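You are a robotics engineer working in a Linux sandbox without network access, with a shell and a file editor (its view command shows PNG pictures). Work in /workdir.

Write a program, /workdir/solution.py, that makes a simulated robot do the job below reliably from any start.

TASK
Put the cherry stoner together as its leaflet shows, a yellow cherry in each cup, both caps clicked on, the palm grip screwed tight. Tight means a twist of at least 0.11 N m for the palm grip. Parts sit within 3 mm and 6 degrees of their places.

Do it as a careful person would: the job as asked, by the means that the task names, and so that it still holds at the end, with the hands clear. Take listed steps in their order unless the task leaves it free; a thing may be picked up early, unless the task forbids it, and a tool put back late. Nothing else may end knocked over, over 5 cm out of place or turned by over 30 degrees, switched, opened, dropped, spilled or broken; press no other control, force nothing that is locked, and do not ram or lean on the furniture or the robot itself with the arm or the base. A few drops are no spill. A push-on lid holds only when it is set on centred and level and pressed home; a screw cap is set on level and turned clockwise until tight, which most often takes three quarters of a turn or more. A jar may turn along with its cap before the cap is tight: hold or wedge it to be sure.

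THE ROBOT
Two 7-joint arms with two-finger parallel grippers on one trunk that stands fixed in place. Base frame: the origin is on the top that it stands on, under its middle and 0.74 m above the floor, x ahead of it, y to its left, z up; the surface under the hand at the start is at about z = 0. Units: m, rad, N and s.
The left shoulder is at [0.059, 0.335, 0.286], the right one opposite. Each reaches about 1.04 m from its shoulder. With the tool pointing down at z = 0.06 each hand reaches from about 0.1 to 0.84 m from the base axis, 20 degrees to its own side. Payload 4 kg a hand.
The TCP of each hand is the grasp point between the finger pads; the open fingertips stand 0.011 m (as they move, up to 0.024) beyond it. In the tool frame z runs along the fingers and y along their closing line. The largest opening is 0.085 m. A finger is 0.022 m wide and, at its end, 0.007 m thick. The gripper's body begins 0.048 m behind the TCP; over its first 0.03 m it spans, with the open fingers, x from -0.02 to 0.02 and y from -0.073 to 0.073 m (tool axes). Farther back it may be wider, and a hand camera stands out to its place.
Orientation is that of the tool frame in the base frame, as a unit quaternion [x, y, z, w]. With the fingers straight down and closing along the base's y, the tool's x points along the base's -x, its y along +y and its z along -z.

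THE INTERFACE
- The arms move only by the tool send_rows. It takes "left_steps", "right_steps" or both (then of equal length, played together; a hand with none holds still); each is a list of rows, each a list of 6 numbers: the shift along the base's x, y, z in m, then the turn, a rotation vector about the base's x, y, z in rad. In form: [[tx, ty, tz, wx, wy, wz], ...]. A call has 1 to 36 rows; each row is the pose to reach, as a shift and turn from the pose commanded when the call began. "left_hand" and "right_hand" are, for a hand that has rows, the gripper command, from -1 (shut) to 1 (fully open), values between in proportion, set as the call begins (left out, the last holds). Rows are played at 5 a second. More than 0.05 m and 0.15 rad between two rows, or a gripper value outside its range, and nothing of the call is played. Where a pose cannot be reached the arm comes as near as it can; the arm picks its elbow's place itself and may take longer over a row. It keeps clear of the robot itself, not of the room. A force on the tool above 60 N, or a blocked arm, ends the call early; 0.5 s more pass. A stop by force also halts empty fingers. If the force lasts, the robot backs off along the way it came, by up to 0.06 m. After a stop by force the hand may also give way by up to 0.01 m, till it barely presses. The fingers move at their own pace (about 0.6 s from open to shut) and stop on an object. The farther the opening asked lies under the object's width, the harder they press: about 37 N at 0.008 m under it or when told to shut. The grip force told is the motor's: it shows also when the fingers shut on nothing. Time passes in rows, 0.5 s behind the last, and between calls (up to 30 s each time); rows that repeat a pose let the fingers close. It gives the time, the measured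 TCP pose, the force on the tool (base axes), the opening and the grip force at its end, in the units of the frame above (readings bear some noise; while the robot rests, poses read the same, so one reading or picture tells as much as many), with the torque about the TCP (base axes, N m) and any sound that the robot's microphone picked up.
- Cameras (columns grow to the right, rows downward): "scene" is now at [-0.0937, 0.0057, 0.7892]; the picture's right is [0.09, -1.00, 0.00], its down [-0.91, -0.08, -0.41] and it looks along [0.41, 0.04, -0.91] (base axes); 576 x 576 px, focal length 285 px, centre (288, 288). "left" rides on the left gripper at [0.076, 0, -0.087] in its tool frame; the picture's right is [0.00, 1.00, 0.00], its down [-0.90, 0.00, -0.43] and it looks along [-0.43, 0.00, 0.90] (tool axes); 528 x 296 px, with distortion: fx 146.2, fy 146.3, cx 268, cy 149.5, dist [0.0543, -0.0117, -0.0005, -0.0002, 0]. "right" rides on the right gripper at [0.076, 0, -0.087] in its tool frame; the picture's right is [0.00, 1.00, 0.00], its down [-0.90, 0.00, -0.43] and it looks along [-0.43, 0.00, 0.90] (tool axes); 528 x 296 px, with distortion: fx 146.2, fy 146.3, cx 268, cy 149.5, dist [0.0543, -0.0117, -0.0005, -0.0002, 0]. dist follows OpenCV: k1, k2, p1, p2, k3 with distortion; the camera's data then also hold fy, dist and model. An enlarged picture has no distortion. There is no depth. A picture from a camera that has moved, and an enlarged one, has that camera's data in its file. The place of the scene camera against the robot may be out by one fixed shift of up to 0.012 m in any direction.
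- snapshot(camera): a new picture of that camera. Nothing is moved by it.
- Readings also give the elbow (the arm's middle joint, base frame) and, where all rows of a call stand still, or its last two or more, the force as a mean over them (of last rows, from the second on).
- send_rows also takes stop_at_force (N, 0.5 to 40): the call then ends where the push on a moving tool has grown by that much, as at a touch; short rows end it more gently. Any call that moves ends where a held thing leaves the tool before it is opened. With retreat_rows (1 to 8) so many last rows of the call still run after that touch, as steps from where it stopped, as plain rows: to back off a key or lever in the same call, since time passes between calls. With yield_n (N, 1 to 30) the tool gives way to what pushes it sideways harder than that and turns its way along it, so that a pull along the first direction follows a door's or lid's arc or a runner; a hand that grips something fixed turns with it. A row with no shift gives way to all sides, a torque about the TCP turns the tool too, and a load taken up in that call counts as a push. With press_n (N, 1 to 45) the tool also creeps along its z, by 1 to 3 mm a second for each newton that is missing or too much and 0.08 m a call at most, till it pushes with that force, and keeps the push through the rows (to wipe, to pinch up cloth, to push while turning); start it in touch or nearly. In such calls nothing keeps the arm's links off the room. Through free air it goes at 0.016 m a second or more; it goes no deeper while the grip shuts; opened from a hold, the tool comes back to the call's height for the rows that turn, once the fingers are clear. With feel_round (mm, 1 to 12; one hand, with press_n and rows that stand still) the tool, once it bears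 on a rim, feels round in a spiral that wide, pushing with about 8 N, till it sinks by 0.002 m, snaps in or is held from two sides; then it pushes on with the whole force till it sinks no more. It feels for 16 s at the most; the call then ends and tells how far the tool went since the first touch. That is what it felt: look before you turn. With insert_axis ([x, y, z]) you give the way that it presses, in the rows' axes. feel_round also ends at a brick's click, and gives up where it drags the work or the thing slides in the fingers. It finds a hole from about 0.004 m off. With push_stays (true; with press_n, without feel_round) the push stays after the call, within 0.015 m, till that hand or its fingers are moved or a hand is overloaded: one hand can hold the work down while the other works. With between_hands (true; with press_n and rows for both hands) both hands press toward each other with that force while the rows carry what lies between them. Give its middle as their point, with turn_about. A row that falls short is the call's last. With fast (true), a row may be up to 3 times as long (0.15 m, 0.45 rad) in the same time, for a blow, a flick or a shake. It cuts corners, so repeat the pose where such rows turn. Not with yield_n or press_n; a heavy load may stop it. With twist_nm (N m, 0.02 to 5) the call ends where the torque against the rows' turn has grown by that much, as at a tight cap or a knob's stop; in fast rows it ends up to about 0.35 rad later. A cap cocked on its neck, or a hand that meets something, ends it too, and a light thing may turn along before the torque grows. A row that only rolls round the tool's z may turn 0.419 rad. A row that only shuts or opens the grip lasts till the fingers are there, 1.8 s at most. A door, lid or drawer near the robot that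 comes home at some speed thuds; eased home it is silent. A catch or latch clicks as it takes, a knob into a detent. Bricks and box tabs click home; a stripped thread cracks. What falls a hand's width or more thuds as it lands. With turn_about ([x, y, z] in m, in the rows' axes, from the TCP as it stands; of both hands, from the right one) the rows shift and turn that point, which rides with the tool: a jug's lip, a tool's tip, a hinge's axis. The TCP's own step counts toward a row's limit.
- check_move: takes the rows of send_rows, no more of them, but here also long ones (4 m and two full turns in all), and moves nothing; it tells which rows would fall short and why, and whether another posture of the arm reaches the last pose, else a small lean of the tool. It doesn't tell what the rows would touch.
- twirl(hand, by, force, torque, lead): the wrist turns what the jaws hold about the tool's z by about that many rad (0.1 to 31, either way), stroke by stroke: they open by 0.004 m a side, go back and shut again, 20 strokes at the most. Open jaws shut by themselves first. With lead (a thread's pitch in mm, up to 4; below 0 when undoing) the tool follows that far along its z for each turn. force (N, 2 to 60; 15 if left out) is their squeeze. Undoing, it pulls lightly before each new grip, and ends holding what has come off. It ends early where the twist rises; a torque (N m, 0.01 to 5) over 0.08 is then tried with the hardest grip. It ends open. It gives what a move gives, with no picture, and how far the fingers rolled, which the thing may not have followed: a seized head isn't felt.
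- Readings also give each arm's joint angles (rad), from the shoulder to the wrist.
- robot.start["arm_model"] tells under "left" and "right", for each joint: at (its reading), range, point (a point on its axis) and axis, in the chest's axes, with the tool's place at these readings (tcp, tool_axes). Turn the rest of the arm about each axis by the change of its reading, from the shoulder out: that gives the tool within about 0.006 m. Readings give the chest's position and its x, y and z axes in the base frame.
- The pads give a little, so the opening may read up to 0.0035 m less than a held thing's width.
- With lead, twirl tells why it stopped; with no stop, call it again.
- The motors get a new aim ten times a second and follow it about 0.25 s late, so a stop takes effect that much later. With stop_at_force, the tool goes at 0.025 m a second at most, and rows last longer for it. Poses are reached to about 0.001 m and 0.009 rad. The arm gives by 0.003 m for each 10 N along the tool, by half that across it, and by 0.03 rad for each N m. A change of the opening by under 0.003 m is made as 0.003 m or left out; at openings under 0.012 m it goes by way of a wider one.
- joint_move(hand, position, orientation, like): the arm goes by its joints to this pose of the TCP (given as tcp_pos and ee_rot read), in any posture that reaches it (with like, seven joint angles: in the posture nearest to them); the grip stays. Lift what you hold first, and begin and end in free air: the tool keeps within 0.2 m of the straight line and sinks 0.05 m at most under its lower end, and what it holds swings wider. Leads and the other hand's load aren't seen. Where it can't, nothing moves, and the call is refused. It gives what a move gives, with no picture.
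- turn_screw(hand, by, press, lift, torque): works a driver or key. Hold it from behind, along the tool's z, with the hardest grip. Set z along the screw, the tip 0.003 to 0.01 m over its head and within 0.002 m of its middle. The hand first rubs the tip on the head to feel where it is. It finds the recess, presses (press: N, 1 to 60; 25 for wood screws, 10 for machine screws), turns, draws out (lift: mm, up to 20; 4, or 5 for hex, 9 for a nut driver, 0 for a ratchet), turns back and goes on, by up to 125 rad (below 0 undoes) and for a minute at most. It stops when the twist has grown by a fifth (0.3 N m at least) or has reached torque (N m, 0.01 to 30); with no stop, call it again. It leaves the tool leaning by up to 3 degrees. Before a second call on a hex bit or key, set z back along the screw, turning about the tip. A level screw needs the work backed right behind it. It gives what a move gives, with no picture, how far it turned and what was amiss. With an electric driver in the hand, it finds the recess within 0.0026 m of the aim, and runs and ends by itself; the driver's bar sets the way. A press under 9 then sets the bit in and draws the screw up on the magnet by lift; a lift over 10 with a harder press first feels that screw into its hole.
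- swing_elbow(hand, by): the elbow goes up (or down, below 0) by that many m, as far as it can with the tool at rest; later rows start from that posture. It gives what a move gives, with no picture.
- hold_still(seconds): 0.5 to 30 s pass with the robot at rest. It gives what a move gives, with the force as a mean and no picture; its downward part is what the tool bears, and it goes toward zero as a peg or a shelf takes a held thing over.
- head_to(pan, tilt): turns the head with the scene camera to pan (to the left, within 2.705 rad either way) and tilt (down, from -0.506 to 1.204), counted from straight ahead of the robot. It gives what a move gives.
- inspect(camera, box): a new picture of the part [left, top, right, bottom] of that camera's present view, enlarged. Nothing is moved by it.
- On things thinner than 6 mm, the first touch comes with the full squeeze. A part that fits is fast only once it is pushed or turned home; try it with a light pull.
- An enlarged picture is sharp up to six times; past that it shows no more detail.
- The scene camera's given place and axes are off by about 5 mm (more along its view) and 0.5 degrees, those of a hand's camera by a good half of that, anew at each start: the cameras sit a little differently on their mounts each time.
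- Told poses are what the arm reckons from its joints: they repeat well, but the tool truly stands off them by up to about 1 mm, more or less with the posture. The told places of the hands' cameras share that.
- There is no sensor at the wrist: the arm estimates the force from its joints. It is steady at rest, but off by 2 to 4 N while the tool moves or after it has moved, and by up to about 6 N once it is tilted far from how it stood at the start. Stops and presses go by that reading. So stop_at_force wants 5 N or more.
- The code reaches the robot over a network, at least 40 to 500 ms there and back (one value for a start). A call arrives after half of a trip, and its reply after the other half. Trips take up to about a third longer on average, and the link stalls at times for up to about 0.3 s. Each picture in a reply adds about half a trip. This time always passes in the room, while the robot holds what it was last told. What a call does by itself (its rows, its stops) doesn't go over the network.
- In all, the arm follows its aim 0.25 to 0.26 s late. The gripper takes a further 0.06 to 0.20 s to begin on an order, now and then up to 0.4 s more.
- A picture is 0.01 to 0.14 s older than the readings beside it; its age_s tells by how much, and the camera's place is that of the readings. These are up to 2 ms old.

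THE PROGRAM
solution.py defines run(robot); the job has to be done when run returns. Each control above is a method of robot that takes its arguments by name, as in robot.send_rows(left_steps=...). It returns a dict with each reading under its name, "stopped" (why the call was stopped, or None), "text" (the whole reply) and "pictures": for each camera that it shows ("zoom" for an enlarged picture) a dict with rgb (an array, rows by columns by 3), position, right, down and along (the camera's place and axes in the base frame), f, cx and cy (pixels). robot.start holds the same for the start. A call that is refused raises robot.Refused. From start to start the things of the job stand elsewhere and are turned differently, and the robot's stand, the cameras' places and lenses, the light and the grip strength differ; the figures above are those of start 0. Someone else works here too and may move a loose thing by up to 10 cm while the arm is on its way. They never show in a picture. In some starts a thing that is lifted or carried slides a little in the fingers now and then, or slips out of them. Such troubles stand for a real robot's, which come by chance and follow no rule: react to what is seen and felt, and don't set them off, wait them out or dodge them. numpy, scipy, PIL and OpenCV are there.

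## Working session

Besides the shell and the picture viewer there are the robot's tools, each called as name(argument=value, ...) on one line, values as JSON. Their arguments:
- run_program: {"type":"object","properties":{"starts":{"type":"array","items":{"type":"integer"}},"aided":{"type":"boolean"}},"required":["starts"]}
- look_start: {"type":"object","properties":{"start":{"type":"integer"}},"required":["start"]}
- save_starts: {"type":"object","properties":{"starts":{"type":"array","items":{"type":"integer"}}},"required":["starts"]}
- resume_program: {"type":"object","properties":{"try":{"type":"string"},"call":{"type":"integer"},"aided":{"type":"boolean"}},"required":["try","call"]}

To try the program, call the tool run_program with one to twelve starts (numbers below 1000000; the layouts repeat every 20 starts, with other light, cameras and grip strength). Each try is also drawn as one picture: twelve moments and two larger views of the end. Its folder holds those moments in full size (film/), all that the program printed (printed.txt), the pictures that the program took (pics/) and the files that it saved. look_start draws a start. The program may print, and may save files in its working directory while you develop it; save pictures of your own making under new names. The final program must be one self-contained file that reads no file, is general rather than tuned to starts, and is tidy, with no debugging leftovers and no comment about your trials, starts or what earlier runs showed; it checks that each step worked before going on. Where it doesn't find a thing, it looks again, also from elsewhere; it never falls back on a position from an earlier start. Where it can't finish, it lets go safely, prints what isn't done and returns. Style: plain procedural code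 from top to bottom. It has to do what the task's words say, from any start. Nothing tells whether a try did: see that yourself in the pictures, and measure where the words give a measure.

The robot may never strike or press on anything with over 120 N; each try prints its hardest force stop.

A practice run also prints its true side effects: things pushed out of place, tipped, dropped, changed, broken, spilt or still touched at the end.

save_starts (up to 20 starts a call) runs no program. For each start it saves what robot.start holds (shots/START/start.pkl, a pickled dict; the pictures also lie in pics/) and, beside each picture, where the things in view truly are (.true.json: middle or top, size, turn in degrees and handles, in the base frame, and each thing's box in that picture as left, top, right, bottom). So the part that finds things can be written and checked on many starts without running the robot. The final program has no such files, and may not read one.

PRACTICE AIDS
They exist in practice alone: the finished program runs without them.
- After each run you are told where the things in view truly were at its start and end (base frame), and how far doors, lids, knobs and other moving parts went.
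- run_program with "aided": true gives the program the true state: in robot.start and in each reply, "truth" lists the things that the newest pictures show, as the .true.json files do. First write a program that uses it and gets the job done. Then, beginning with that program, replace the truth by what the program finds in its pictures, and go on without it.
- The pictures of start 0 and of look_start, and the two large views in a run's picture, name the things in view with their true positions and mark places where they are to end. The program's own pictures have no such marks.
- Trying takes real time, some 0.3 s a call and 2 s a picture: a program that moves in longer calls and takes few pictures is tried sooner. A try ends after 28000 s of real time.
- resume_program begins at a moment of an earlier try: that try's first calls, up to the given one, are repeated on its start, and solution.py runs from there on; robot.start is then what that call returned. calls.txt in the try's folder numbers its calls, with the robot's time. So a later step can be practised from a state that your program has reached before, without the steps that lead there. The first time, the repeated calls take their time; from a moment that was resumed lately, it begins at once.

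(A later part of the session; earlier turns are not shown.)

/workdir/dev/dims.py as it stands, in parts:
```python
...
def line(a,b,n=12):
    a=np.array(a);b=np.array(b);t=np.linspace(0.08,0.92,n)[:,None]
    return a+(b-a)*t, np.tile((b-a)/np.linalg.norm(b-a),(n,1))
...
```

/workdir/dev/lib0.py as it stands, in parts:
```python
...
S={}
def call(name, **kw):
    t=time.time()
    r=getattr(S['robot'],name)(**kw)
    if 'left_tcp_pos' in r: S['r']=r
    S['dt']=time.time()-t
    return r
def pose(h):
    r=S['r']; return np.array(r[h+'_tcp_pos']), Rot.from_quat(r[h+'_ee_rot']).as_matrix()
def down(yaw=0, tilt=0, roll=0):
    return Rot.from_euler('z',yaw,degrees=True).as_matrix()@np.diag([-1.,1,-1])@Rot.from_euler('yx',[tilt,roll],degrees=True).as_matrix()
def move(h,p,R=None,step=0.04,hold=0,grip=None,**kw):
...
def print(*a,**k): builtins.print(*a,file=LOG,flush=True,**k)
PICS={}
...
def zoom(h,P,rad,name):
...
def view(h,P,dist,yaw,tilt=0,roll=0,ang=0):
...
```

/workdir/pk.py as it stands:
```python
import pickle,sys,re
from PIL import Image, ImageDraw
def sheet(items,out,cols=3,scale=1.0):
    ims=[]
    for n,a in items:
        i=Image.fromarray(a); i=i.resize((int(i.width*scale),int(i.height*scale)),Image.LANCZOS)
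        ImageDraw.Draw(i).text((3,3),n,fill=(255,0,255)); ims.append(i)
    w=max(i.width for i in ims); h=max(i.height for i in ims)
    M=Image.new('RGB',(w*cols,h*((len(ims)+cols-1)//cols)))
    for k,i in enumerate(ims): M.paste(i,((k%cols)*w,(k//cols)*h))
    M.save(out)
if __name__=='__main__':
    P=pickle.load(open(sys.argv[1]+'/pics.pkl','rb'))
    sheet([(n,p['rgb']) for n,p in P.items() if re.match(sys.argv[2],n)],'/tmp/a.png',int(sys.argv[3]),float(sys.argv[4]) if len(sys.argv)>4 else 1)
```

View /tmp/a.png

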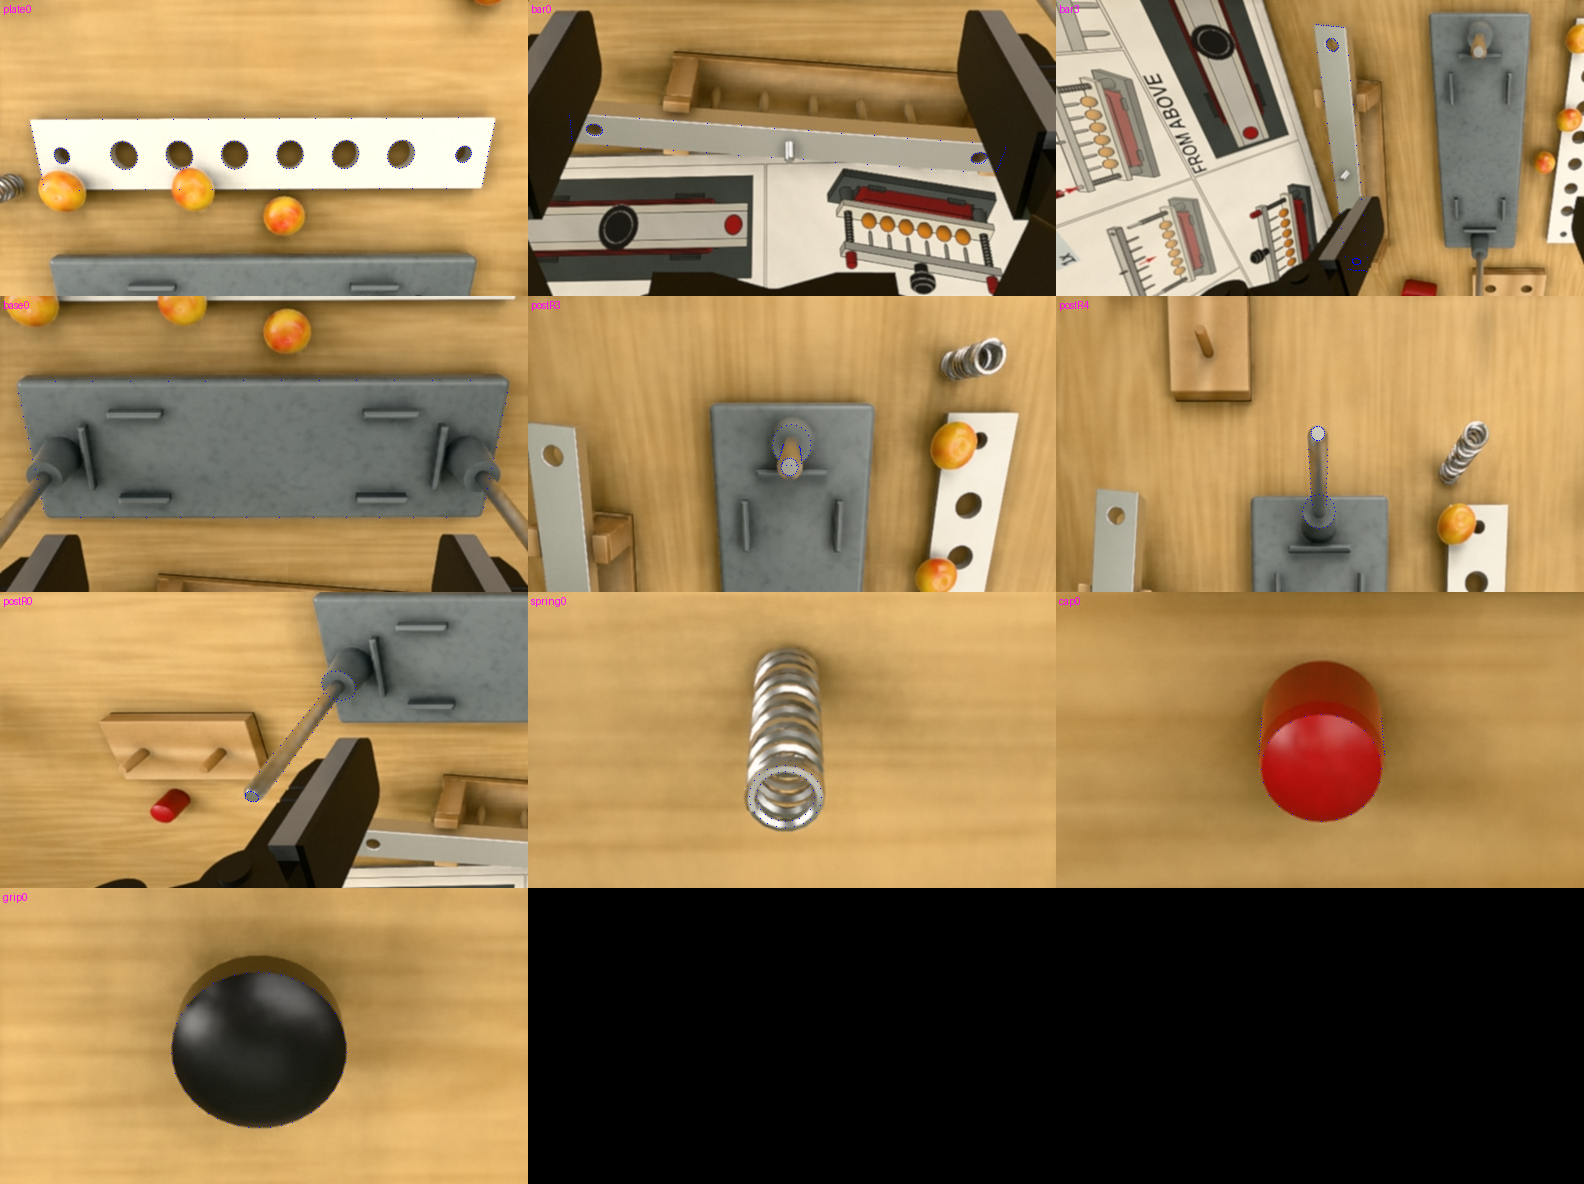

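```bash
cd /workdir; cat > dev/e3.py <<'EOF'
def shot(h,box,name):
    z=call('inspect',camera=h,box=box)['pictures']['zoom']; z['cam']=h
    z['tools']={k:pose(k) for k in('left','right')}; z['gaps']={k:S['r'][k+'_finger_gap'] for k in('left','right')}
    PICS[name]=z; pickle.dump(PICS,open('pics.pkl','wb'))
def run(robot):
    S['robot']=robot; S['r']=robot.start
    move('left',[0.3,0.45,0.3],down())
    C=[0.25,-0.2,0]
    for i,(yaw,tilt,d) in enumerate([(0,0,0.34),(0,0,0.22),(-90,0,0.22),(-90,0,0.34),(-180,0,0.34),(-180,0,0.22),(-135,20,0.25),(-45,-20,0.3)]):
        view('right',C,d,yaw-0.1,tilt,ang=12)
        shot('right',[136,20,400,168],f'cal{i}')
        shot('right',[180,70,356,168],f'cas{i}')
        if i in(0,3,4,7):
            zoom('right',[0.253,-0.02,0.01],[0.03,0.14,0],f'plate{i}')
            zoom('right',[0.358,-0.135,0.07],[0.04,0.04,0.07],f'postR{i}')
    move('right',[0.35,-0.05,0.25],down())
    # left hand looks sideways at the right one
    R=Rot.from_euler('x',-65,degrees=True).as_matrix()@down(-90)
    move('left',[0.35,0.3,0.3],down(-90))
    move('left',[0.35,0.2,0.28],R)
    print(S['r']['text'])
    for yaw in (0,-90):
        for g in (0.085,0.04,0.015):
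            move('right',[0.35,-0.05,0.25],down(yaw),grip=g,hold=3)
            shot('left',[100,0,436,200],f'hand{yaw}_{g}')
            if yaw==-90: shot('right',[180,150,356,250],f'pads{g}')
EOF
cat dev/lib0.py dev/e3.py > solution.py
```

```text
(no output)
```

run_program(starts=[7], aided=true)

```text
start 7: the program ran to its end; ended at 54 s after 60 calls; force stops 0; side effects: none; picture: runs/005_start7/film.png
truly, at the start (base frame, m): stone tray middle [0.479, 0.259, 0.012], turned 90.0 degrees; cup plate middle [0.253, -0.02, 0.005], turned -90.0 degrees; yellow cherry middle [0.413, 0.204, 0.012], turned -179.0 degrees; yellow cherry middle [0.286, 0.055, 0.012], turned 4.0 degrees; yellow cherry middle [0.193, -0.054, 0.012], turned 171.0 degrees; yellow cherry middle [0.143, 0.09, 0.012], turned 125.0 degrees; yellow cherry middle [0.29, 0.35, 0.012], turned 160.0 degrees; yellow cherry middle [0.177, -0.009, 0.012], turned -131.0 degrees; return spring middle [0.174, -0.275, 0.028], turned -155.0 degrees; return spring middle [0.214, -0.336, 0.028], turned 169.0 degrees; punch bar middle [0.497, 0.011, 0.037], turned -94.0 degrees; post cap middle [0.501, -0.208, 0.01], turned 125.0 degrees; post cap middle [0.281, -0.264, 0.01], turned -104.0 degrees; palm grip middle [0.216, -0.197, 0.017], turned -33.0 degrees; cherry stoner leaflet middle [0.647, -0.02, 0.133], turned -90.0 degrees; stoner base middle [0.358, -0.02, 0.068], turned -90.0 degrees
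truly, at the end (base frame, m): stone tray middle [0.479, 0.259, 0.012], turned 90.0 degrees; cup plate middle [0.253, -0.02, 0.005], turned -90.0 degrees; yellow cherry middle [0.413, 0.204, 0.012], turned -179.0 degrees; yellow cherry middle [0.286, 0.055, 0.012], turned 4.0 degrees; yellow cherry middle [0.193, -0.054, 0.012], turned 171.0 degrees; yellow cherry middle [0.143, 0.09, 0.012], turned 125.0 degrees; yellow cherry middle [0.29, 0.35, 0.012], turned 160.0 degrees; yellow cherry middle [0.177, -0.009, 0.012], turned -131.0 degrees; return spring middle [0.174, -0.275, 0.028], turned -155.0 degrees; return spring middle [0.214, -0.336, 0.028], turned 169.0 degrees; punch bar middle [0.497, 0.011, 0.037], turned -94.0 degrees; post cap middle [0.501, -0.208, 0.01], turned 125.0 degrees; post cap middle [0.281, -0.264, 0.01], turned -104.0 degrees; palm grip middle [0.216, -0.197, 0.017], turned -33.0 degrees; stoner base middle [0.358, -0.02, 0.068], turned -90.0 degrees; cherry holder middle [0.318, 0.24, 0.007], turned -90.0 degrees
```

```bash
cd /workdir; D=$(ls -d runs/* | tail -1); echo $D; grep move $D/log.txt | cut -c1-110 | awk 'NR%3==0'; python3 pk.py $D 'hand|cal[025]|pads' 3
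```

```text
runs/005_start7
move right [ 0.2463 -0.2     0.2435] err [ 0.1176 -0.3065  0.2775] [0.0017 2.     1.7453] F [1.7, -1.0, -0.3] 
move right [ 0.2737 -0.1998  0.2   ] err [ 0.  -0.2  0.4] [-0.006 -6.     0.012] F [1.6, 0.4, -0.1] gap 0.0851
move right [ 0.2503 -0.224   0.2435] err [-1.     -0.8     0.2775] [ 1.4204 -4.2413 -0.002 ] F [2.1, -0.2, -1.
move right [ 0.2256 -0.2     0.2436] err [-0.482  -0.2426  0.    ] [ 1.9948 -6.0017 -2.2547] F [1.7, -0.4, -0.
move right [ 0.2006 -0.2492  0.2   ] err [ 7.5724 15.5003  0.5   ] [ -44.0236  107.0474 -235.137 ] F [1.3, 0.3
move right [ 0.2044 -0.1542  0.1942] err [ 0.0491 -0.0088  0.3675] [ 4.0469 -1.4566 -6.7539] F [1.4, -1.3, -0.
move left [0.35 0.2  0.28] err [ 0.2 -0.9 -0.1] [-1.923  -0.327  -3.1453] F [-0.1, 0.8, 0.9] gap 0.0851 None t
move right [ 0.35 -0.05  0.25] err [0.2 0.  1. ] [-2.  0.  0.] F [1.4, -0.4, 0.9] gap 0.0149 None t 46.8 []
move right [ 0.35 -0.05  0.25] err [ 0.5 -0.1  0.1] [ 0.     -2.8268 -7.0671] F [0.1, 0.8, -0.3] gap 0.0145 No
```

View /tmp/a.png

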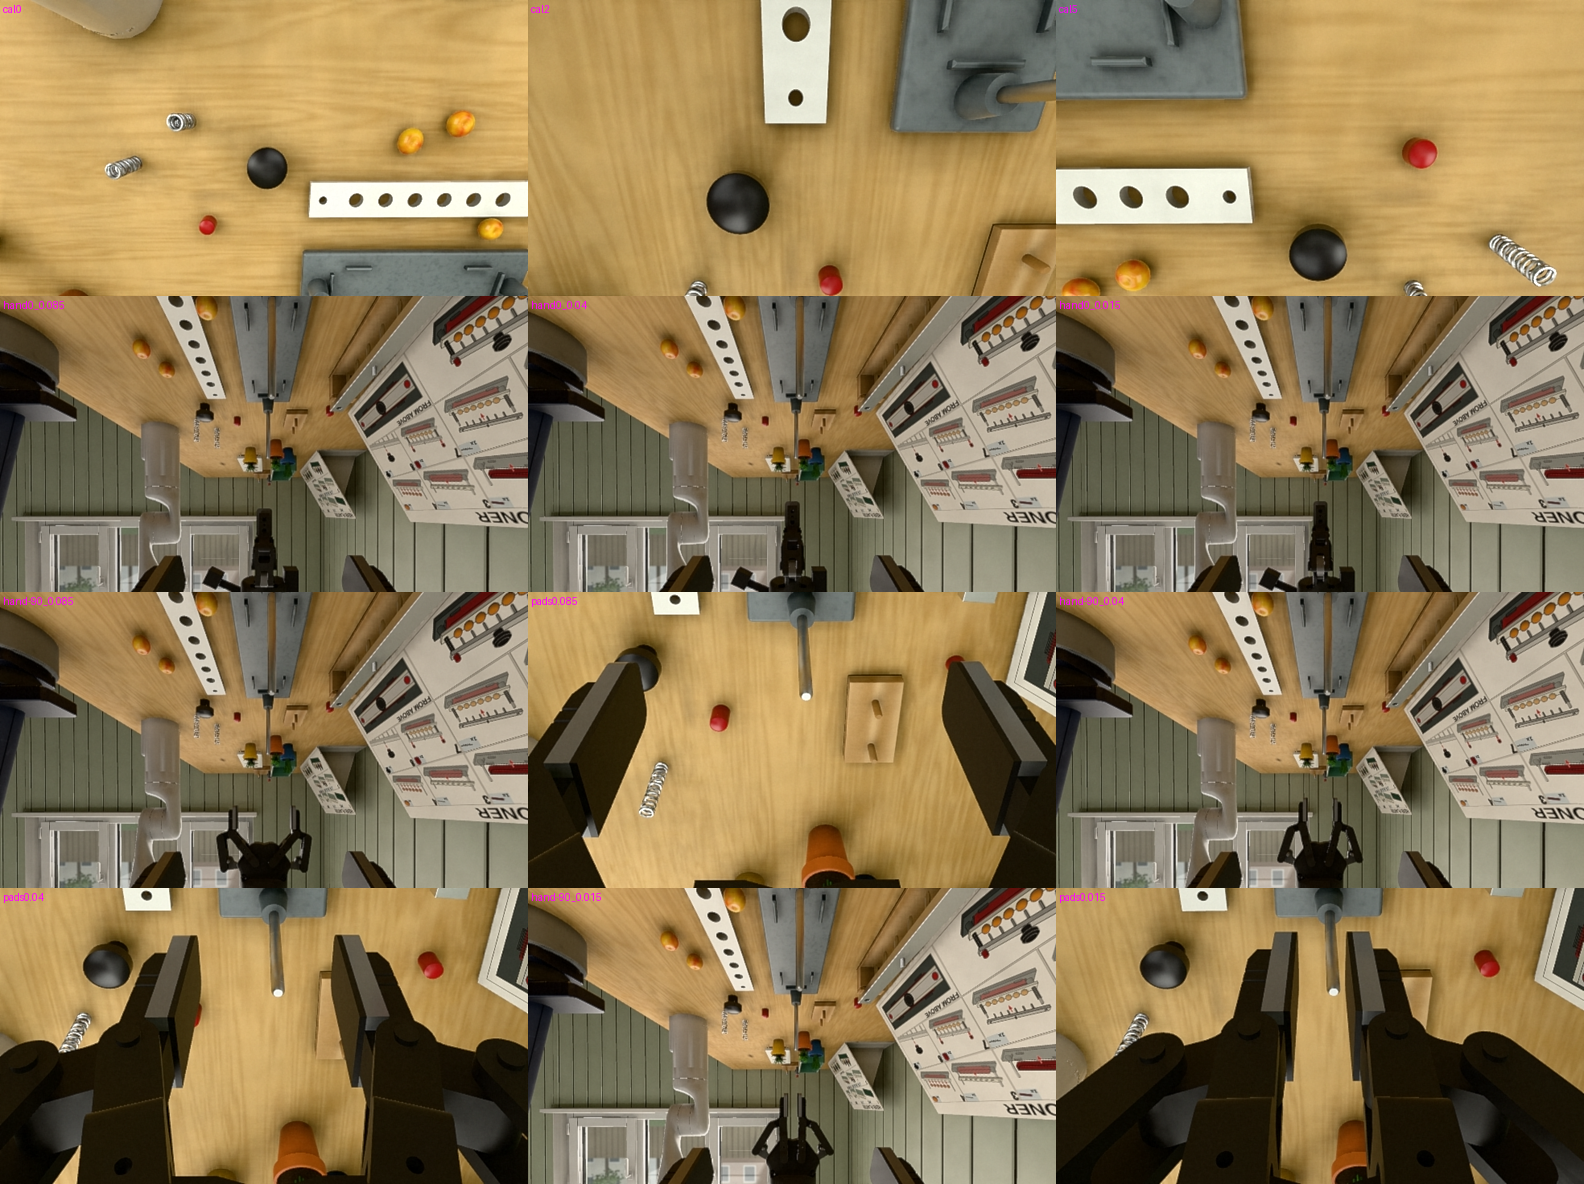

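```bash
cd /workdir; cat > dev/cal1.py <<'EOF'
import pickle,sys,time,itertools
import numpy as np, cv2
from scipy.optimize import least_squares
from scipy.spatial.transform import Rotation as Rot
np.set_printoptions(precision=3,suppress=True,linewidth=200)
P=pickle.load(open('runs/005_start7/pics.pkl','rb'))
def cam(p,m):
    A=np.array([p['right'],p['down'],p['along']]).T
    u,_,vt=np.linalg.svd(A); A=u@vt
    return p['position']+A@m[:3], A@Rot.from_rotvec(m[3:6]).as_matrix()
def proj(p,m,X):
    c,A=cam(p,m); Q=(X-c)@A; f=p['f']*(1+m[7])
    return np.stack([p['cx']+f*Q[...,0]/Q[...,2],p['cy']+f*Q[...,1]/Q[...,2]],-1)
def back(p,m,uv,z=0):
    c,A=cam(p,m); f=p['f']*(1+m[7]); d=np.c_[(uv[:,0]-p['cx'])/f,(uv[:,1]-p['cy'])/f,np.ones(len(uv))]@A.T
    return c+d*((z-c[2])/d[:,2])[:,None]
res=0.0008
xs=np.arange(0.05,0.5,res); ys=np.arange(-0.45,0.05,res)
G=np.stack([*np.meshgrid(xs,ys,indexing='ij'),np.zeros((len(xs),len(ys)))],-1)
def flat(p,m,z=0):
    uv=proj(p,m,G+[0,0,z]).astype(np.float32)-0.5
    im=cv2.remap(p['rgb'].astype(np.float32),uv[...,0],uv[...,1],cv2.INTER_LINEAR)
    ok=(im[...,0]>im[...,2]*1.35)&(im[...,0]>70)&(im[...,1]>0.62*im[...,0])
    g=np.log(im[...,1]+im[...,2]+10)
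    h=cv2.GaussianBlur(g,(0,0),1.0)-cv2.GaussianBlur(g,(0,0),3)
    ok&=np.abs(h)<0.05
    ok=cv2.erode(ok.astype(np.uint8),np.ones((13,13),np.uint8))>0
    return h,ok
def calib(names,free,verbose=False):
  m=np.zeros(8)
  for it in range(3):
    F={n:flat(P[n],m,m[6]) for n in names}
    M=[]
    for a,b in itertools.combinations(names,2):
        (ha,oa),(hb,ob)=F[a],F[b]; W=20; r=14 if it==0 else 4; L=[]; Ws=[]
        for i in range(W+r,len(xs)-W-r,20):
            for j in range(W+r,len(ys)-W-r,20):
                if oa[i-W:i+W,j-W:j+W].mean()<0.98 or ob[i-W:i+W,j-W:j+W].mean()<0.98: continue
                C=cv2.matchTemplate(hb[i-W-r:i+W+r,j-W-r:j+W+r],ha[i-W:i+W,j-W:j+W],cv2.TM_CCOEFF_NORMED)
                k,l=np.unravel_index(C.argmax(),C.shape)
                if not(0<k<2*r and 0<l<2*r) or C[k,l]<0.6: continue
                g=np.array([C[k+1,l]-C[k-1,l],C[k,l+1]-C[k,l-1]])/2
                x=(C[k+1,l+1]+C[k-1,l-1]-C[k+1,l-1]-C[k-1,l+1])/4
                H=-np.array([[C[k+1,l]+C[k-1,l]-2*C[k,l],x],[x,C[k,l+1]+C[k,l-1]-2*C[k,l]]])
                if np.linalg.eigvalsh(H)[0]<=0.001: continue
                d=np.linalg.solve(H,g)+[k-r,l-r]
                L.append([*(G[i,j]+[0,0,m[6]]),*(G[i,j]+[d[0]*res,d[1]*res,m[6]])]); Ws.append(np.linalg.cholesky(np.linalg.inv(np.linalg.inv(H)/20+np.eye(2))))
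        if len(L)>3:
            L=np.array(L); M.append((a,b,proj(P[a],m,L[:,:3]),proj(P[b],m,L[:,3:6]),np.array(Ws)))
    def f(m): return np.concatenate([np.einsum('ni,nij->nj',(back(P[a],m,ua,m[6])-back(P[b],m,ub,m[6]))[:,:2],w).ravel()*1000 for a,b,ua,ub,w in M]+[m[:3]/0.003,m[3:6]/0.005,m[6:7]/0.001,m[7:]/(0.01 if free else 1e-6)])
    m=least_squares(f,m,loss='soft_l1',f_scale=0.3,x_scale=0.001).x
  print(names,m*1000, np.median(np.abs(f(m))))
  if verbose:
   for a,b,ua,ub,L in M:
    d=(back(P[a],m,ua,m[6])-back(P[b],m,ub,m[6]))[:,:2]*1000
    print(a,b,len(L),np.median(d,0),np.median(np.abs(d-np.median(d,0)),0))
  return m
if __name__=='__main__':
    m=calib([f'cal{i}' for i in range(8)],False,True)
    calib([f'cal{i}' for i in range(8)],True)
    calib([f'cas{i}' for i in range(8)],False)
    calib([f'cas{i}' for i in range(8)],True)
    for s in ([0,1,2,3],[0,3,4],[1,2,5],[0,2,4],[0,1,4,5],[0,1,2,3,4,5],[0,2,4,7]): calib([f'cal{i}' for i in s],False)
    np.save('dev/m1.npy',m)
EOF
time python3 dev/cal1.py
```

```text
['cal0', 'cal1', 'cal2', 'cal3', 'cal4', 'cal5', 'cal6', 'cal7'] [-0.08   0.001 -3.962  1.504 -1.253  4.393 -0.033 -0.   ] 0.11984233281277958
cal0 cal1 47 [0.22  0.318] [0.05  0.314]
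cal0 cal2 58 [0.126 0.458] [0.032 0.316]
cal0 cal3 88 [0.015 0.306] [0.054 0.393]
cal0 cal4 132 [-0.03   0.061] [0.076 0.318]
cal0 cal5 42 [0.082 1.1  ] [0.052 0.276]
cal0 cal6 105 [0.145 0.186] [0.064 0.257]
cal0 cal7 105 [0.004 0.24 ] [0.07  0.415]
cal1 cal2 19 [-0.053  0.057] [0.067 0.292]
cal1 cal3 29 [-0.173 -0.107] [0.097 0.217]
cal1 cal4 42 [-0.262  0.092] [0.041 0.155]
cal1 cal5 27 [-0.153  0.693] [0.063 0.251]
cal1 cal6 41 [-0.097 -0.036] [0.046 0.287]
cal1 cal7 32 [-0.22   0.278] [0.071 0.314]
cal2 cal3 81 [-0.139 -0.25 ] [0.057 0.236]
cal2 cal4 53 [-0.232 -0.04 ] [0.047 0.322]
cal2 cal5 24 [-0.103  0.519] [0.028 0.195]
cal2 cal6 51 [-0.033 -0.222] [0.041 0.297]
cal2 cal7 67 [-0.209  0.089] [0.057 0.248]
cal3 cal4 79 [-0.045  0.308] [0.064 0.294]
cal3 cal5 35 [0.058 0.659] [0.034 0.347]
cal3 cal6 86 [ 0.129 -0.062] [0.082 0.406]
cal3 cal7 90 [-0.031  0.148] [0.049 0.352]
cal4 cal5 50 [0.107 0.698] [0.044 0.218]
cal4 cal6 125 [ 0.209 -0.184] [0.046 0.262]
cal4 cal7 90 [0.073 0.037] [0.102 0.318]
cal5 cal6 47 [ 0.049 -0.821] [0.046 0.249]
cal5 cal7 35 [-0.074 -0.707] [0.045 0.346]
cal6 cal7 63 [-0.198  0.047] [0.065 0.343]
['cal0', 'cal1', 'cal2', 'cal3', 'cal4', 'cal5', 'cal6', 'cal7'] [-0.088  0.01  -3.956  1.449 -1.217  4.339 -0.023 -0.45 ] 0.12070587528016999
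['cas0', 'cas1', 'cas2', 'cas3', 'cas4', 'cas5', 'cas6', 'cas7'] [ 0.528  0.31  -5.6    1.136 -2.247  0.996  0.116  0.   ] 0.1338622606194711
['cas0', 'cas1', 'cas2', 'cas3', 'cas4', 'cas5', 'cas6', 'cas7'] [ 0.532  0.281 -5.788  2.325 -2.386  1.653  0.079  7.481] 0.12750128345852768
['cal0', 'cal1', 'cal2', 'cal3'] [ 0.238  0.174 -3.981  2.621 -2.368  2.899 -0.153  0.   ] 0.08299449710593741
['cal0', 'cal3', 'cal4'] [-1.067 -1.534 -0.998 -1.232  2.241  0.971  0.068  0.   ] 0.07473401548040415
['cal1', 'cal2', 'cal5'] [-0.291 -1.142  0.114 -0.34   0.164  0.081  0.025 -0.   ] 0.0933169680581579
['cal0', 'cal2', 'cal4'] [ 0.382 -0.616 -4.335 -0.517 -5.045 15.4   -0.066 -0.   ] 0.07077456876925341
['cal0', 'cal1', 'cal4', 'cal5'] [-1.124  0.118 -3.689  1.874  2.173  0.83  -0.03  -0.   ] 0.12510671856223388
['cal0', 'cal1', 'cal2', 'cal3', 'cal4', 'cal5'] [ 0.061  0.027 -3.936  1.485 -3.271 11.182 -0.097 -0.   ] 0.11969128466888737
['cal0', 'cal2', 'cal4', 'cal7'] [ 0.201 -0.417 -4.519 -0.185 -2.496  7.2    0.177  0.   ] 0.08890041766750878
real	0m14.566s
user	0m16.410s
sys	0m0.743s
```

```bash
cd /workdir; cat > dev/e4.py <<'EOF'
def shot(h,box,name):
    z=call('inspect',camera=h,box=box)['pictures']['zoom']; z['cam']=h
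    z['tools']={k:pose(k) for k in('left','right')}; z['gaps']={k:S['r'][k+'_finger_gap'] for k in('left','right')}
    PICS[name]=z; pickle.dump(PICS,open('pics.pkl','wb'))
def run(robot):
    S['robot']=robot; S['r']=robot.start
    h='right'; c,R=pose(h); c=c.copy()
    def st(d,n=1,hold=0,**kw):
        nonlocal c
        d=np.array(d)/1000
        r=call('send_rows',right_steps=[[*map(float,d*k/n),0,0,0] for k in range(1,n+1)]+[[*map(float,d),0,0,0]]*hold,**kw); c=c+d
        p,R1=pose(h); print(d*1000,n,hold,'off',(p-c)*1000,'rot',Rot.from_matrix(R1@R.T).as_rotvec()*1000,r['right_contact_force'],r['clock'])
    st([0,0,0]); st([-80,100,-100],5); st([0,0,0]); st([0,0,0],hold=4)
    for d in ([0.3,0,0],[0.3,0,0],[0.3,0,0],[-0.3,0,0],[-0.3,0,0],[0,0.5,0],[0,0.5,0],[0,-0.5,0],[0,0,-1],[0,0,-1],[0,0,-5],[0,0,-5],[0,0,-10],[0,0,-10],[0,0,10],[0,0,-10]): st(d)
    st([0,0,30],1,2); st([0,0,-30],10); st([0,0,30],10); st([0,0,-30],2,stop_at_force=6); st([0,0,30],1)
    for i in range(3):
        r=call('hold_still',seconds=0.5); print(r['right_tcp_pos'],r['right_ee_rot'])
    move('right',[0.35,-0.12,0.3],down())
    R=Rot.from_euler('x',-64,degrees=True).as_matrix()@down(90)
    move('left',[0.35,0.3,0.35],down(45))
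    move('left',[0.35,0.3,0.35],Rot.from_euler('x',-64,degrees=True).as_matrix()@down(-90)) if 0 else None
    move('left',[0.35,0.3,0.35],down(-90))
    move('left',[0.35,0.25,0.42],Rot.from_euler('x',-90,degrees=True).as_matrix()@down(-90))
    for yaw in (0,-90):
        for g in (0.085,0.04,0.015) if yaw else (0.03,):
            move('right',[0.35,-0.12,0.3],down(yaw),grip=g,hold=3)
            z=zoom('left',[0.35,-0.12,0.35],[0.1,0,0.085],f'hand{yaw}_{g}'); z['other']=pose('right')
    pickle.dump(PICS,open('pics.pkl','wb'))
EOF
cat dev/lib0.py dev/e4.py > solution.py
```

```text
(no output)
```

run_program(starts=[7], aided=true)

```text
start 7: the program ran to its end; ended at 54 s after 40 calls; force stops 0; side effects: none; picture: runs/006_start7/film.png
truly, at the start (base frame, m): stone tray middle [0.479, 0.259, 0.012], turned 90.0 degrees; cup plate middle [0.253, -0.02, 0.005], turned -90.0 degrees; yellow cherry middle [0.413, 0.204, 0.012], turned -179.0 degrees; yellow cherry middle [0.286, 0.055, 0.012], turned 4.0 degrees; yellow cherry middle [0.193, -0.054, 0.012], turned 171.0 degrees; yellow cherry middle [0.143, 0.09, 0.012], turned 125.0 degrees; yellow cherry middle [0.29, 0.35, 0.012], turned 160.0 degrees; yellow cherry middle [0.177, -0.009, 0.012], turned -131.0 degrees; return spring middle [0.174, -0.275, 0.028], turned -155.0 degrees; return spring middle [0.214, -0.336, 0.028], turned 169.0 degrees; punch bar middle [0.497, 0.011, 0.037], turned -94.0 degrees; post cap middle [0.501, -0.208, 0.01], turned 125.0 degrees; post cap middle [0.281, -0.264, 0.01], turned -104.0 degrees; palm grip middle [0.216, -0.197, 0.017], turned -33.0 degrees; cherry stoner leaflet middle [0.647, -0.02, 0.133], turned -90.0 degrees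; stoner base middle [0.358, -0.02, 0.068], turned -90.0 degrees
truly, at the end (base frame, m): stone tray middle [0.479, 0.259, 0.012], turned 90.0 degrees; cup plate middle [0.253, -0.02, 0.005], turned -90.0 degrees; yellow cherry middle [0.413, 0.204, 0.012], turned -179.0 degrees; yellow cherry middle [0.286, 0.055, 0.012], turned 4.0 degrees; yellow cherry middle [0.193, -0.054, 0.012], turned 171.0 degrees; yellow cherry middle [0.143, 0.09, 0.012], turned 125.0 degrees; yellow cherry middle [0.29, 0.35, 0.012], turned 160.0 degrees; yellow cherry middle [0.177, -0.009, 0.012], turned -131.0 degrees; return spring middle [0.174, -0.275, 0.028], turned -155.0 degrees; return spring middle [0.214, -0.336, 0.028], turned 169.0 degrees; punch bar middle [0.497, 0.011, 0.037], turned -94.0 degrees; post cap middle [0.501, -0.208, 0.01], turned 125.0 degrees; post cap middle [0.281, -0.264, 0.01], turned -104.0 degrees; palm grip middle [0.216, -0.197, 0.017], turned -33.0 degrees; stoner base middle [0.358, -0.02, 0.068], turned -90.0 degrees; spring holder middle [0.428, -0.27, 0.016], turned -90.0 degrees
```

```bash
cd /workdir; D=$(ls -d runs/* | tail -1); echo $D; cut -c1-130 $D/log.txt; cat > /tmp/h.py <<EOF
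import pickle,numpy as np,cv2
P=pickle.load(open('$D/pics.pkl','rb')); out=[]
for n,p in P.items():
    t=p['other'][0]
    a=np.arange(-0.11,0.11,0.0004); b=np.arange(0.15,-0.04,-0.0004)
    X=t+np.stack([a[None,:]+0*b[:,None],0*a[None,:]+0*b[:,None],b[:,None]+0*a[None,:]],-1)
    Q=X-p['position']; z=Q@p['along']
    im=cv2.remap(p['rgb'],(p['cx']+p['f']*(Q@p['right'])/z).astype('f4'),(p['cy']+p['f']*(Q@p['down'])/z).astype('f4'),1)
    im=(255*(im/255)**0.6).astype('u1')
    for k in range(-100,101,20): cv2.line(im,(int(275+k*2.5),0),(int(275+k*2.5),474),(255,0,0),1); cv2.putText(im,str(k),(int(277+k*2.5),470),0,0.4,(0,0,255))
    for k in range(-20,141,20): cv2.line(im,(0,int(375-k*2.5)),(550,int(375-k*2.5)),(255,0,0),1); cv2.putText(im,str(k),(0,int(373-k*2.5)),0,0.4,(0,0,255))
    out.append(im)
cv2.imwrite('/tmp/a.png',np.vstack([np.hstack(out[:2]),np.hstack(out[2:])])[...,::-1])
EOF
python3 /tmp/h.py
```

```text
runs/006_start7
[0. 0. 0.] 1 0 off [0. 0. 0.] rot [0. 0. 0.] [0.0, 0.4, 0.0] 1.3
[ -80.  100. -100.] 5 0 off [ 0.   0.2 -0.7] rot [-4.    -0.     0.004] [0.6, -0.8, 0.7] 2.9
[0. 0. 0.] 1 0 off [0. 0. 0.] rot [-2.    -2.     0.002] [0.6, -0.6, 0.2] 3.7
[0. 0. 0.] 1 4 off [0. 0. 0.] rot [-2.    -2.     0.002] [0.6, -0.6, 0.2] 5.3
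[0.3 0.  0. ] 1 0 off [-0.3  0.   0.1] rot [-2.    -2.     0.002] [0.6, -0.6, 0.2] 6.0
[0.3 0.  0. ] 1 0 off [-0.6  0.   0.1] rot [-2.    -2.     0.002] [0.7, -0.6, 0.3] 6.8
[0.3 0.  0. ] 1 0 off [ 0.3  0.  -0.2] rot [-2.    -2.     0.002] [1.2, -0.4, 0.0] 7.6
[-0.3  0.   0. ] 1 0 off [ 0.5  0.  -0.2] rot [-2.    -2.     0.002] [1.2, -0.5, -0.1] 8.4
[-0.3  0.   0. ] 1 0 off [-0.3  0.2 -0.1] rot [-2.    -2.     0.002] [1.2, -0.6, 0.2] 9.2
[0.  0.5 0. ] 1 0 off [-0.2 -0.3  0. ] rot [-2.    -2.     0.002] [1.2, -0.5, 0.3] 10.0
[0.  0.5 0. ] 1 0 off [-0.4  0.1 -0.1] rot [-2.    -2.     0.002] [1.6, -1.0, 0.3] 10.8
[ 0.  -0.5  0. ] 1 0 off [-0.4  0.6 -0.1] rot [-2.    -2.     0.002] [1.5, -0.9, 0.3] 11.7
[ 0.  0. -1.] 1 0 off [-0.1 -0.6 -0.2] rot [-2.    -2.     0.002] [0.9, -0.4, 0.5] 12.5
[ 0.  0. -1.] 1 0 off [-0.2  0.6 -0.1] rot [-2.    -2.     0.002] [1.6, 0.0, 1.0] 13.3
[ 0.  0. -5.] 1 0 off [ 0.2 -0.4  0.4] rot [-2.     0.     0.002] [1.4, -0.6, 1.5] 14.1
[ 0.  0. -5.] 1 0 off [-0.2  0.1 -0.3] rot [-2.    -2.     0.002] [2.0, -0.6, 1.0] 14.9
[  0.   0. -10.] 1 0 off [-0.2  0.1 -0.5] rot [-2.     0.     0.002] [0.9, 0.6, 0.4] 15.7
[  0.   0. -10.] 1 0 off [-0.2  0.   0.1] rot [-2.     0.     0.002] [0.3, -0.5, 2.2] 16.5
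[ 0.  0. 10.] 1 0 off [ 0.2 -0.1 -0.1] rot [ 0. -2.  0.] [1.0, -1.5, -0.4] 17.4
[  0.   0. -10.] 1 0 off [-0.7 -0.2  0.2] rot [-2.     0.     0.002] [1.3, -1.2, 0.7] 18.2
[ 0.  0. 30.] 1 2 off [ 0.5 -0.2  0.6] rot [ 0. -2.  0.] [0.7, -0.2, -0.8] 19.4
[  0.   0. -30.] 10 0 off [-0.5  0.4 -0.4] rot [-2.     0.     0.002] [0.4, -0.1, 1.4] 22.0
[ 0.  0. 30.] 10 0 off [-0.4  0.5  0.2] rot [ 0. -2.  0.] [1.9, -0.1, -0.1] 24.6
[  0.   0. -30.] 2 0 off [-0.4 -0.1 -0.2] rot [-2.     0.     0.002] [1.4, -0.3, 0.6] 26.4
[ 0.  0. 30.] 1 0 off [-0.1  0.4  0.7] rot [ 2.    -2.    -0.002] [1.5, -1.4, 0.1] 27.2
[0.3615, -0.0278, 0.2325] [0.0, 1.0, -0.001, 0.0]
[0.3615, -0.0278, 0.2326] [0.0, 1.0, -0.001, 0.0]
[0.3615, -0.0278, 0.2326] [0.0, 1.0, -0.001, 0.0]
move right [ 0.35 -0.12  0.3 ] err [-0.6 -0.7  0.2] [ 2. -2.  0.] F [0.4, 0.6, -0.1] gap 0.0851 None t 31.6 []
move left [0.35 0.3  0.35] err [-0.2  0.   0.3] [-5.225   2.1643  0.4926] F [0.6, -0.2, 0.0] gap 0.0851 None t 33.9 []
move left [0.35 0.3  0.35] err [ 0.2 -0.5 -0.3] [ -5.6658  -2.8329 205.3865] F [0.2, 0.8, -0.1] gap 0.0851 None t 41.9 []
move left [0.35 0.25 0.42] err [-0.2  1.  -0.8] [-0.  2.  2.] F [-0.3, -0.2, 1.0] gap 0.0851 None t 45.1 []
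move right [ 0.35 -0.12  0.3 ] err [ 0.6  0.1 -0.2] [0. 2. 0.] F [0.9, 0.8, 0.3] gap 0.0304 None t 47.1 []
move right [ 0.35 -0.12  0.3 ] err [-0.3 -0.4 -0.3] [0.     0.     5.6577] F [1.3, -1.1, 0.6] gap 0.0851 None t 51.0 []
move right [ 0.35 -0.12  0.3 ] err [-0.2 -0.3  0.4] [-0.      2.8288 -5.6577] F [-0.7, -0.7, 0.5] gap 0.0409 None t 52.6 []
move right [ 0.35 -0.12  0.3 ] err [0.  0.7 0.3] [-0.      2.8288 -5.6577] F [-0.3, -0.7, 0.5] gap 0.0149 None t 54.1 []
```

View /tmp/a.png

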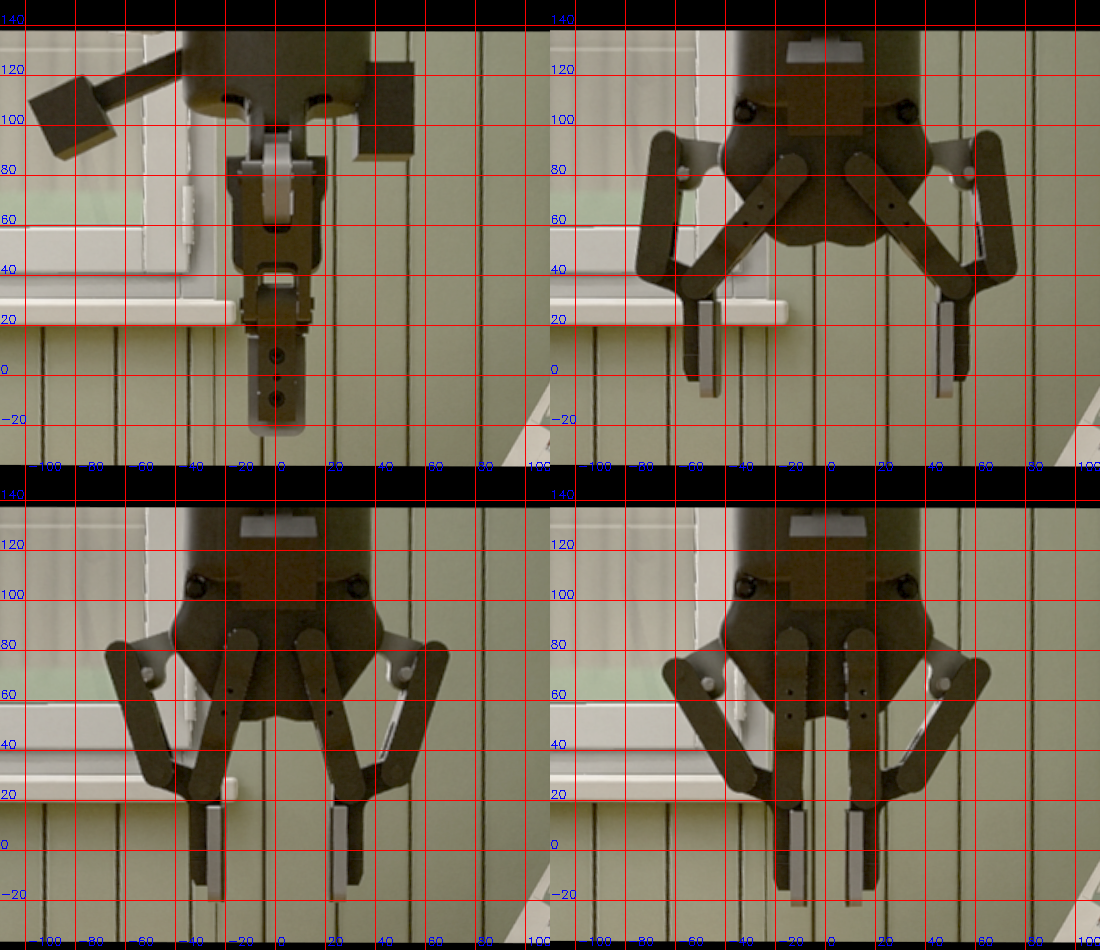

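```bash
cd /workdir; cat > dev/e5.py <<'EOF'
CMD={}
def go(h,p=None,R=None,step=0.045,hold=0,grip=None,tag='',**kw):
    if h not in CMD: CMD[h]=pose(h)
    p0,R0=CMD[h]
    p=p0 if p is None else np.array(p,float); R=R0 if R is None else R
    d=p-p0; w=Rot.from_matrix(R@R0.T).as_rotvec()
    n=max(1,int(np.ceil(max(np.linalg.norm(d)/step,np.linalg.norm(w)/0.14))))
    rows=[list(map(float,np.r_[d,w]*k/n)) for k in range(1,n+1)]; rows+=[rows[-1]]*hold
    if grip is not None: kw[h+'_hand']=float(np.clip(grip/0.085*2-1,-1,1))
    r=call('send_rows',**{h+'_steps':rows},**kw)
    CMD[h]=(p,R) if not r['stopped'] and 'press_n' not in kw else pose(h)
    p1,R1=pose(h)
    extra={k:v for k,v in r.items() if not k.startswith(('left_','right_','chest','head','left joints','right joints')) and k not in('text','truth','pictures','clock','stopped')}
    if tag or r['stopped'] or extra or np.linalg.norm(p1-p)>0.002: print(tag,h,p1*1000,'err',(p1-p)*1000,'F',r[h+'_contact_force'],'gap',r[h+'_finger_gap'],r[h+'_grip_force'],r['stopped'],extra,r['clock'])
    return r
def tip(g): return 0.024-0.013*((g-0.01)/0.075)**2
def tr(name):
    r=call('snapshot',camera='scene'); print('   truth',[(t['centre'],t['yaw'],t['tilt'],t['foot_top_z']) for t in r['truth'] if t['name']==name])
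def pick(h,xy,ztip,w,yaw,sq,name):
    go(h,[*CMD[h][0][:2],0.24]); go(h,[*xy,0.24],down(yaw),grip=w+0.014)
    go(h,[*xy,ztip+tip(w)+0.02]); go(h,[*xy,ztip+tip(w)],stop_at_force=8)
    go(h,grip=w-sq,tag='grip '+name)
    go(h,[*xy,0.24],tag='lifted'); call_in(h,name)
def call_in(h,name):
    p,R=pose(h); zoom(h,p+R@[0,0,0.025],[0.03]*3,name+'_held'+str(len(PICS)))
def put(h,xy,z0,z1,yaw,w,name,**kw):
    go(h,[*xy,0.24],down(yaw)); go(h,[*xy,z0])
    zoom('scene',[*xy,z0-0.03],[0.06]*3,name+'_over'+str(len(PICS)))
    go(h,[*xy,z1],stop_at_force=8,tag='down '+name,**kw)
def rel(h,w,name):
    go(h,grip=w+0.012); go(h,[*CMD[h][0][:2],0.24]); tr(name)
def run(robot):
    S['robot']=robot; S['r']=robot.start
    for h in('left','right'): CMD[h]=pose(h)
    B=np.array([0.358,-0.02]); Y=np.array([0,1.])
    go('right',[0.3,-0.45,0.3])
    pick('left',[0.479,0.259],0.008,0.048,-90,0.008,'tray'); put('left',B,0.07,0.03,-90,0.048,'tray'); rel('left',0.048,'stone tray')
    pick('left',[0.253,-0.02],0.002,0.038,-90,0.01,'plate'); put('left',B,0.17,0.05,-90,0.038,'plate'); rel('left',0.038,'cup plate')
    for k,(xy,yaw) in enumerate([([0.413,0.204],-90),([0.286,0.055],0),([0.193,-0.054],-90)]):
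        pick('left',xy,0.006,0.024,yaw,[0.002,0.004,0.01][k],'cherry'); put('left',B+Y*0.032*(k-2.5),0.1,0.065,-90,0.024,'cherry'); rel('left',0.024,'yellow cherry')
    go('left',[0.3,0.45,0.3],down(-90))
    for s,xy in ((1,[0.214,-0.336]),(-1,[0.174,-0.275])):
        h='right'
        R=down(-90) 
        go(h,[0.35,-0.3,0.3],down(-90))
        if s==1: Rt=down(-180,-20)
        else: Rt=down(-160,-25)
        go(h,[*xy,0.15],Rt,grip=0.03)
        P=np.array([*xy,0.045])-Rt@[0,0,0.012]
        go(h,P-Rt@[0,0,0.05]); go(h,P,stop_at_force=8); go(h,grip=0.004,tag='grip spring'); go(h,P+[0.03,0,0.2]); call_in(h,'spring')
        Rz=Rot.from_euler('z',30,degrees=True).as_matrix(); R2=Rz@Rt
        Q=np.array([*(B+s*0.115*Y),0.045])-R2@[0,0,0.012]
        go(h,Q+[0,0,0.2],R2); go(h,Q+[0,0,0.145]); zoom('scene',[*(B+s*0.115*Y),0.14],[0.04]*3,'spring_over%d'%s); call_in(h,'spring')
        go(h,Q+[0,0,0.04],stop_at_force=8,tag='down spring'); rel(h,0.014,'return spring')
    h='right'
    pick(h,[0.497,0.011],0.038,0.024,-94,0.012,'bar'); put(h,B,0.17,0.11,-90,0.024,'bar'); rel(h,0.024,'punch bar')
    for s,xy in ((1,[0.501,-0.208]),(-1,[0.281,-0.264])):
        pick(h,xy,0.006,0.018,-90,0.012,'cap'); put(h,B+s*0.115*Y,0.175,0.14,-90,0.018,'cap')
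        for f in (8,8,8):
            r=go(h,CMD[h][0]-[0,0,0.008],stop_at_force=f+6,tag='press')
        rel(h,0.018,'post cap')
    go(h,[0.3,-0.2,0.24],down(-90))
    pick(h,[0.216,-0.197],0.016,0.04,-90,0.006,'grip'); put(h,B,0.18,0.14,-90,0.04,'grip'); tr('palm grip'); tr('punch bar')
    for i in range(2):
        r=call('twirl',hand=h,by=12,lead=1.0,torque=0.15); print([l for l in r['text'].split('\n') if not l.startswith(('left','chest','head'))]); tr('palm grip'); tr('punch bar')
    CMD[h]=pose(h); rel(h,0.04,'palm grip'); go(h,[0.3,-0.4,0.3])
    zoom('scene',[*B,0.08],[0.05,0.14,0.08],'end')
EOF
cat dev/lib0.py dev/e5.py > solution.py
```

```text
(no output)
```

run_program(starts=[7], aided=true)

```text
start 7: the program ran to its end; ended at 228 s after 175 calls; force stops 0; side effects: none; picture: runs/007_start7/film.png
truly, at the start (base frame, m): stone tray middle [0.479, 0.259, 0.012], turned 90.0 degrees; cup plate middle [0.253, -0.02, 0.005], turned -90.0 degrees; yellow cherry middle [0.413, 0.204, 0.012], turned -179.0 degrees; yellow cherry middle [0.286, 0.055, 0.012], turned 4.0 degrees; yellow cherry middle [0.193, -0.054, 0.012], turned 171.0 degrees; yellow cherry middle [0.143, 0.09, 0.012], turned 125.0 degrees; yellow cherry middle [0.29, 0.35, 0.012], turned 160.0 degrees; yellow cherry middle [0.177, -0.009, 0.012], turned -131.0 degrees; return spring middle [0.174, -0.275, 0.028], turned -155.0 degrees; return spring middle [0.214, -0.336, 0.028], turned 169.0 degrees; punch bar middle [0.497, 0.011, 0.037], turned -94.0 degrees; post cap middle [0.501, -0.208, 0.01], turned 125.0 degrees; post cap middle [0.281, -0.264, 0.01], turned -104.0 degrees; palm grip middle [0.216, -0.197, 0.017], turned -33.0 degrees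; cherry stoner leaflet middle [0.647, -0.02, 0.133], turned -90.0 degrees; stoner base middle [0.358, -0.02, 0.068], turned -90.0 degrees
truly, at the end (base frame, m): stone tray middle [0.477, 0.258, 0.012], turned 89.0 degrees; cup plate middle [0.358, -0.02, 0.049], turned -90.0 degrees; yellow cherry middle [0.358, -0.1, 0.063], turned -178.0 degrees; yellow cherry middle [0.358, -0.068, 0.063], turned -86.0 degrees; yellow cherry middle [0.358, -0.036, 0.063], turned 171.0 degrees; yellow cherry middle [0.143, 0.09, 0.012], turned 125.0 degrees; yellow cherry middle [0.29, 0.35, 0.012], turned 160.0 degrees; yellow cherry middle [0.177, -0.009, 0.012], turned -131.0 degrees; return spring middle [0.358, -0.135, 0.082], turned -125.0 degrees; return spring middle [0.358, 0.095, 0.082], turned -161.0 degrees; punch bar middle [0.358, -0.019, 0.107], turned -90.0 degrees; post cap middle [0.358, 0.096, 0.133], turned 118.0 degrees; post cap middle [0.358, -0.136, 0.133], turned -108.0 degrees; palm grip middle [0.216, -0.197, 0.017], turned -33.0 degrees; orange basil pot middle [0.388, -0.445, 0.046], turned -90.0 degrees; yellow thyme pot middle [0.298, -0.53, 0.044], turned -90.0 degrees
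```

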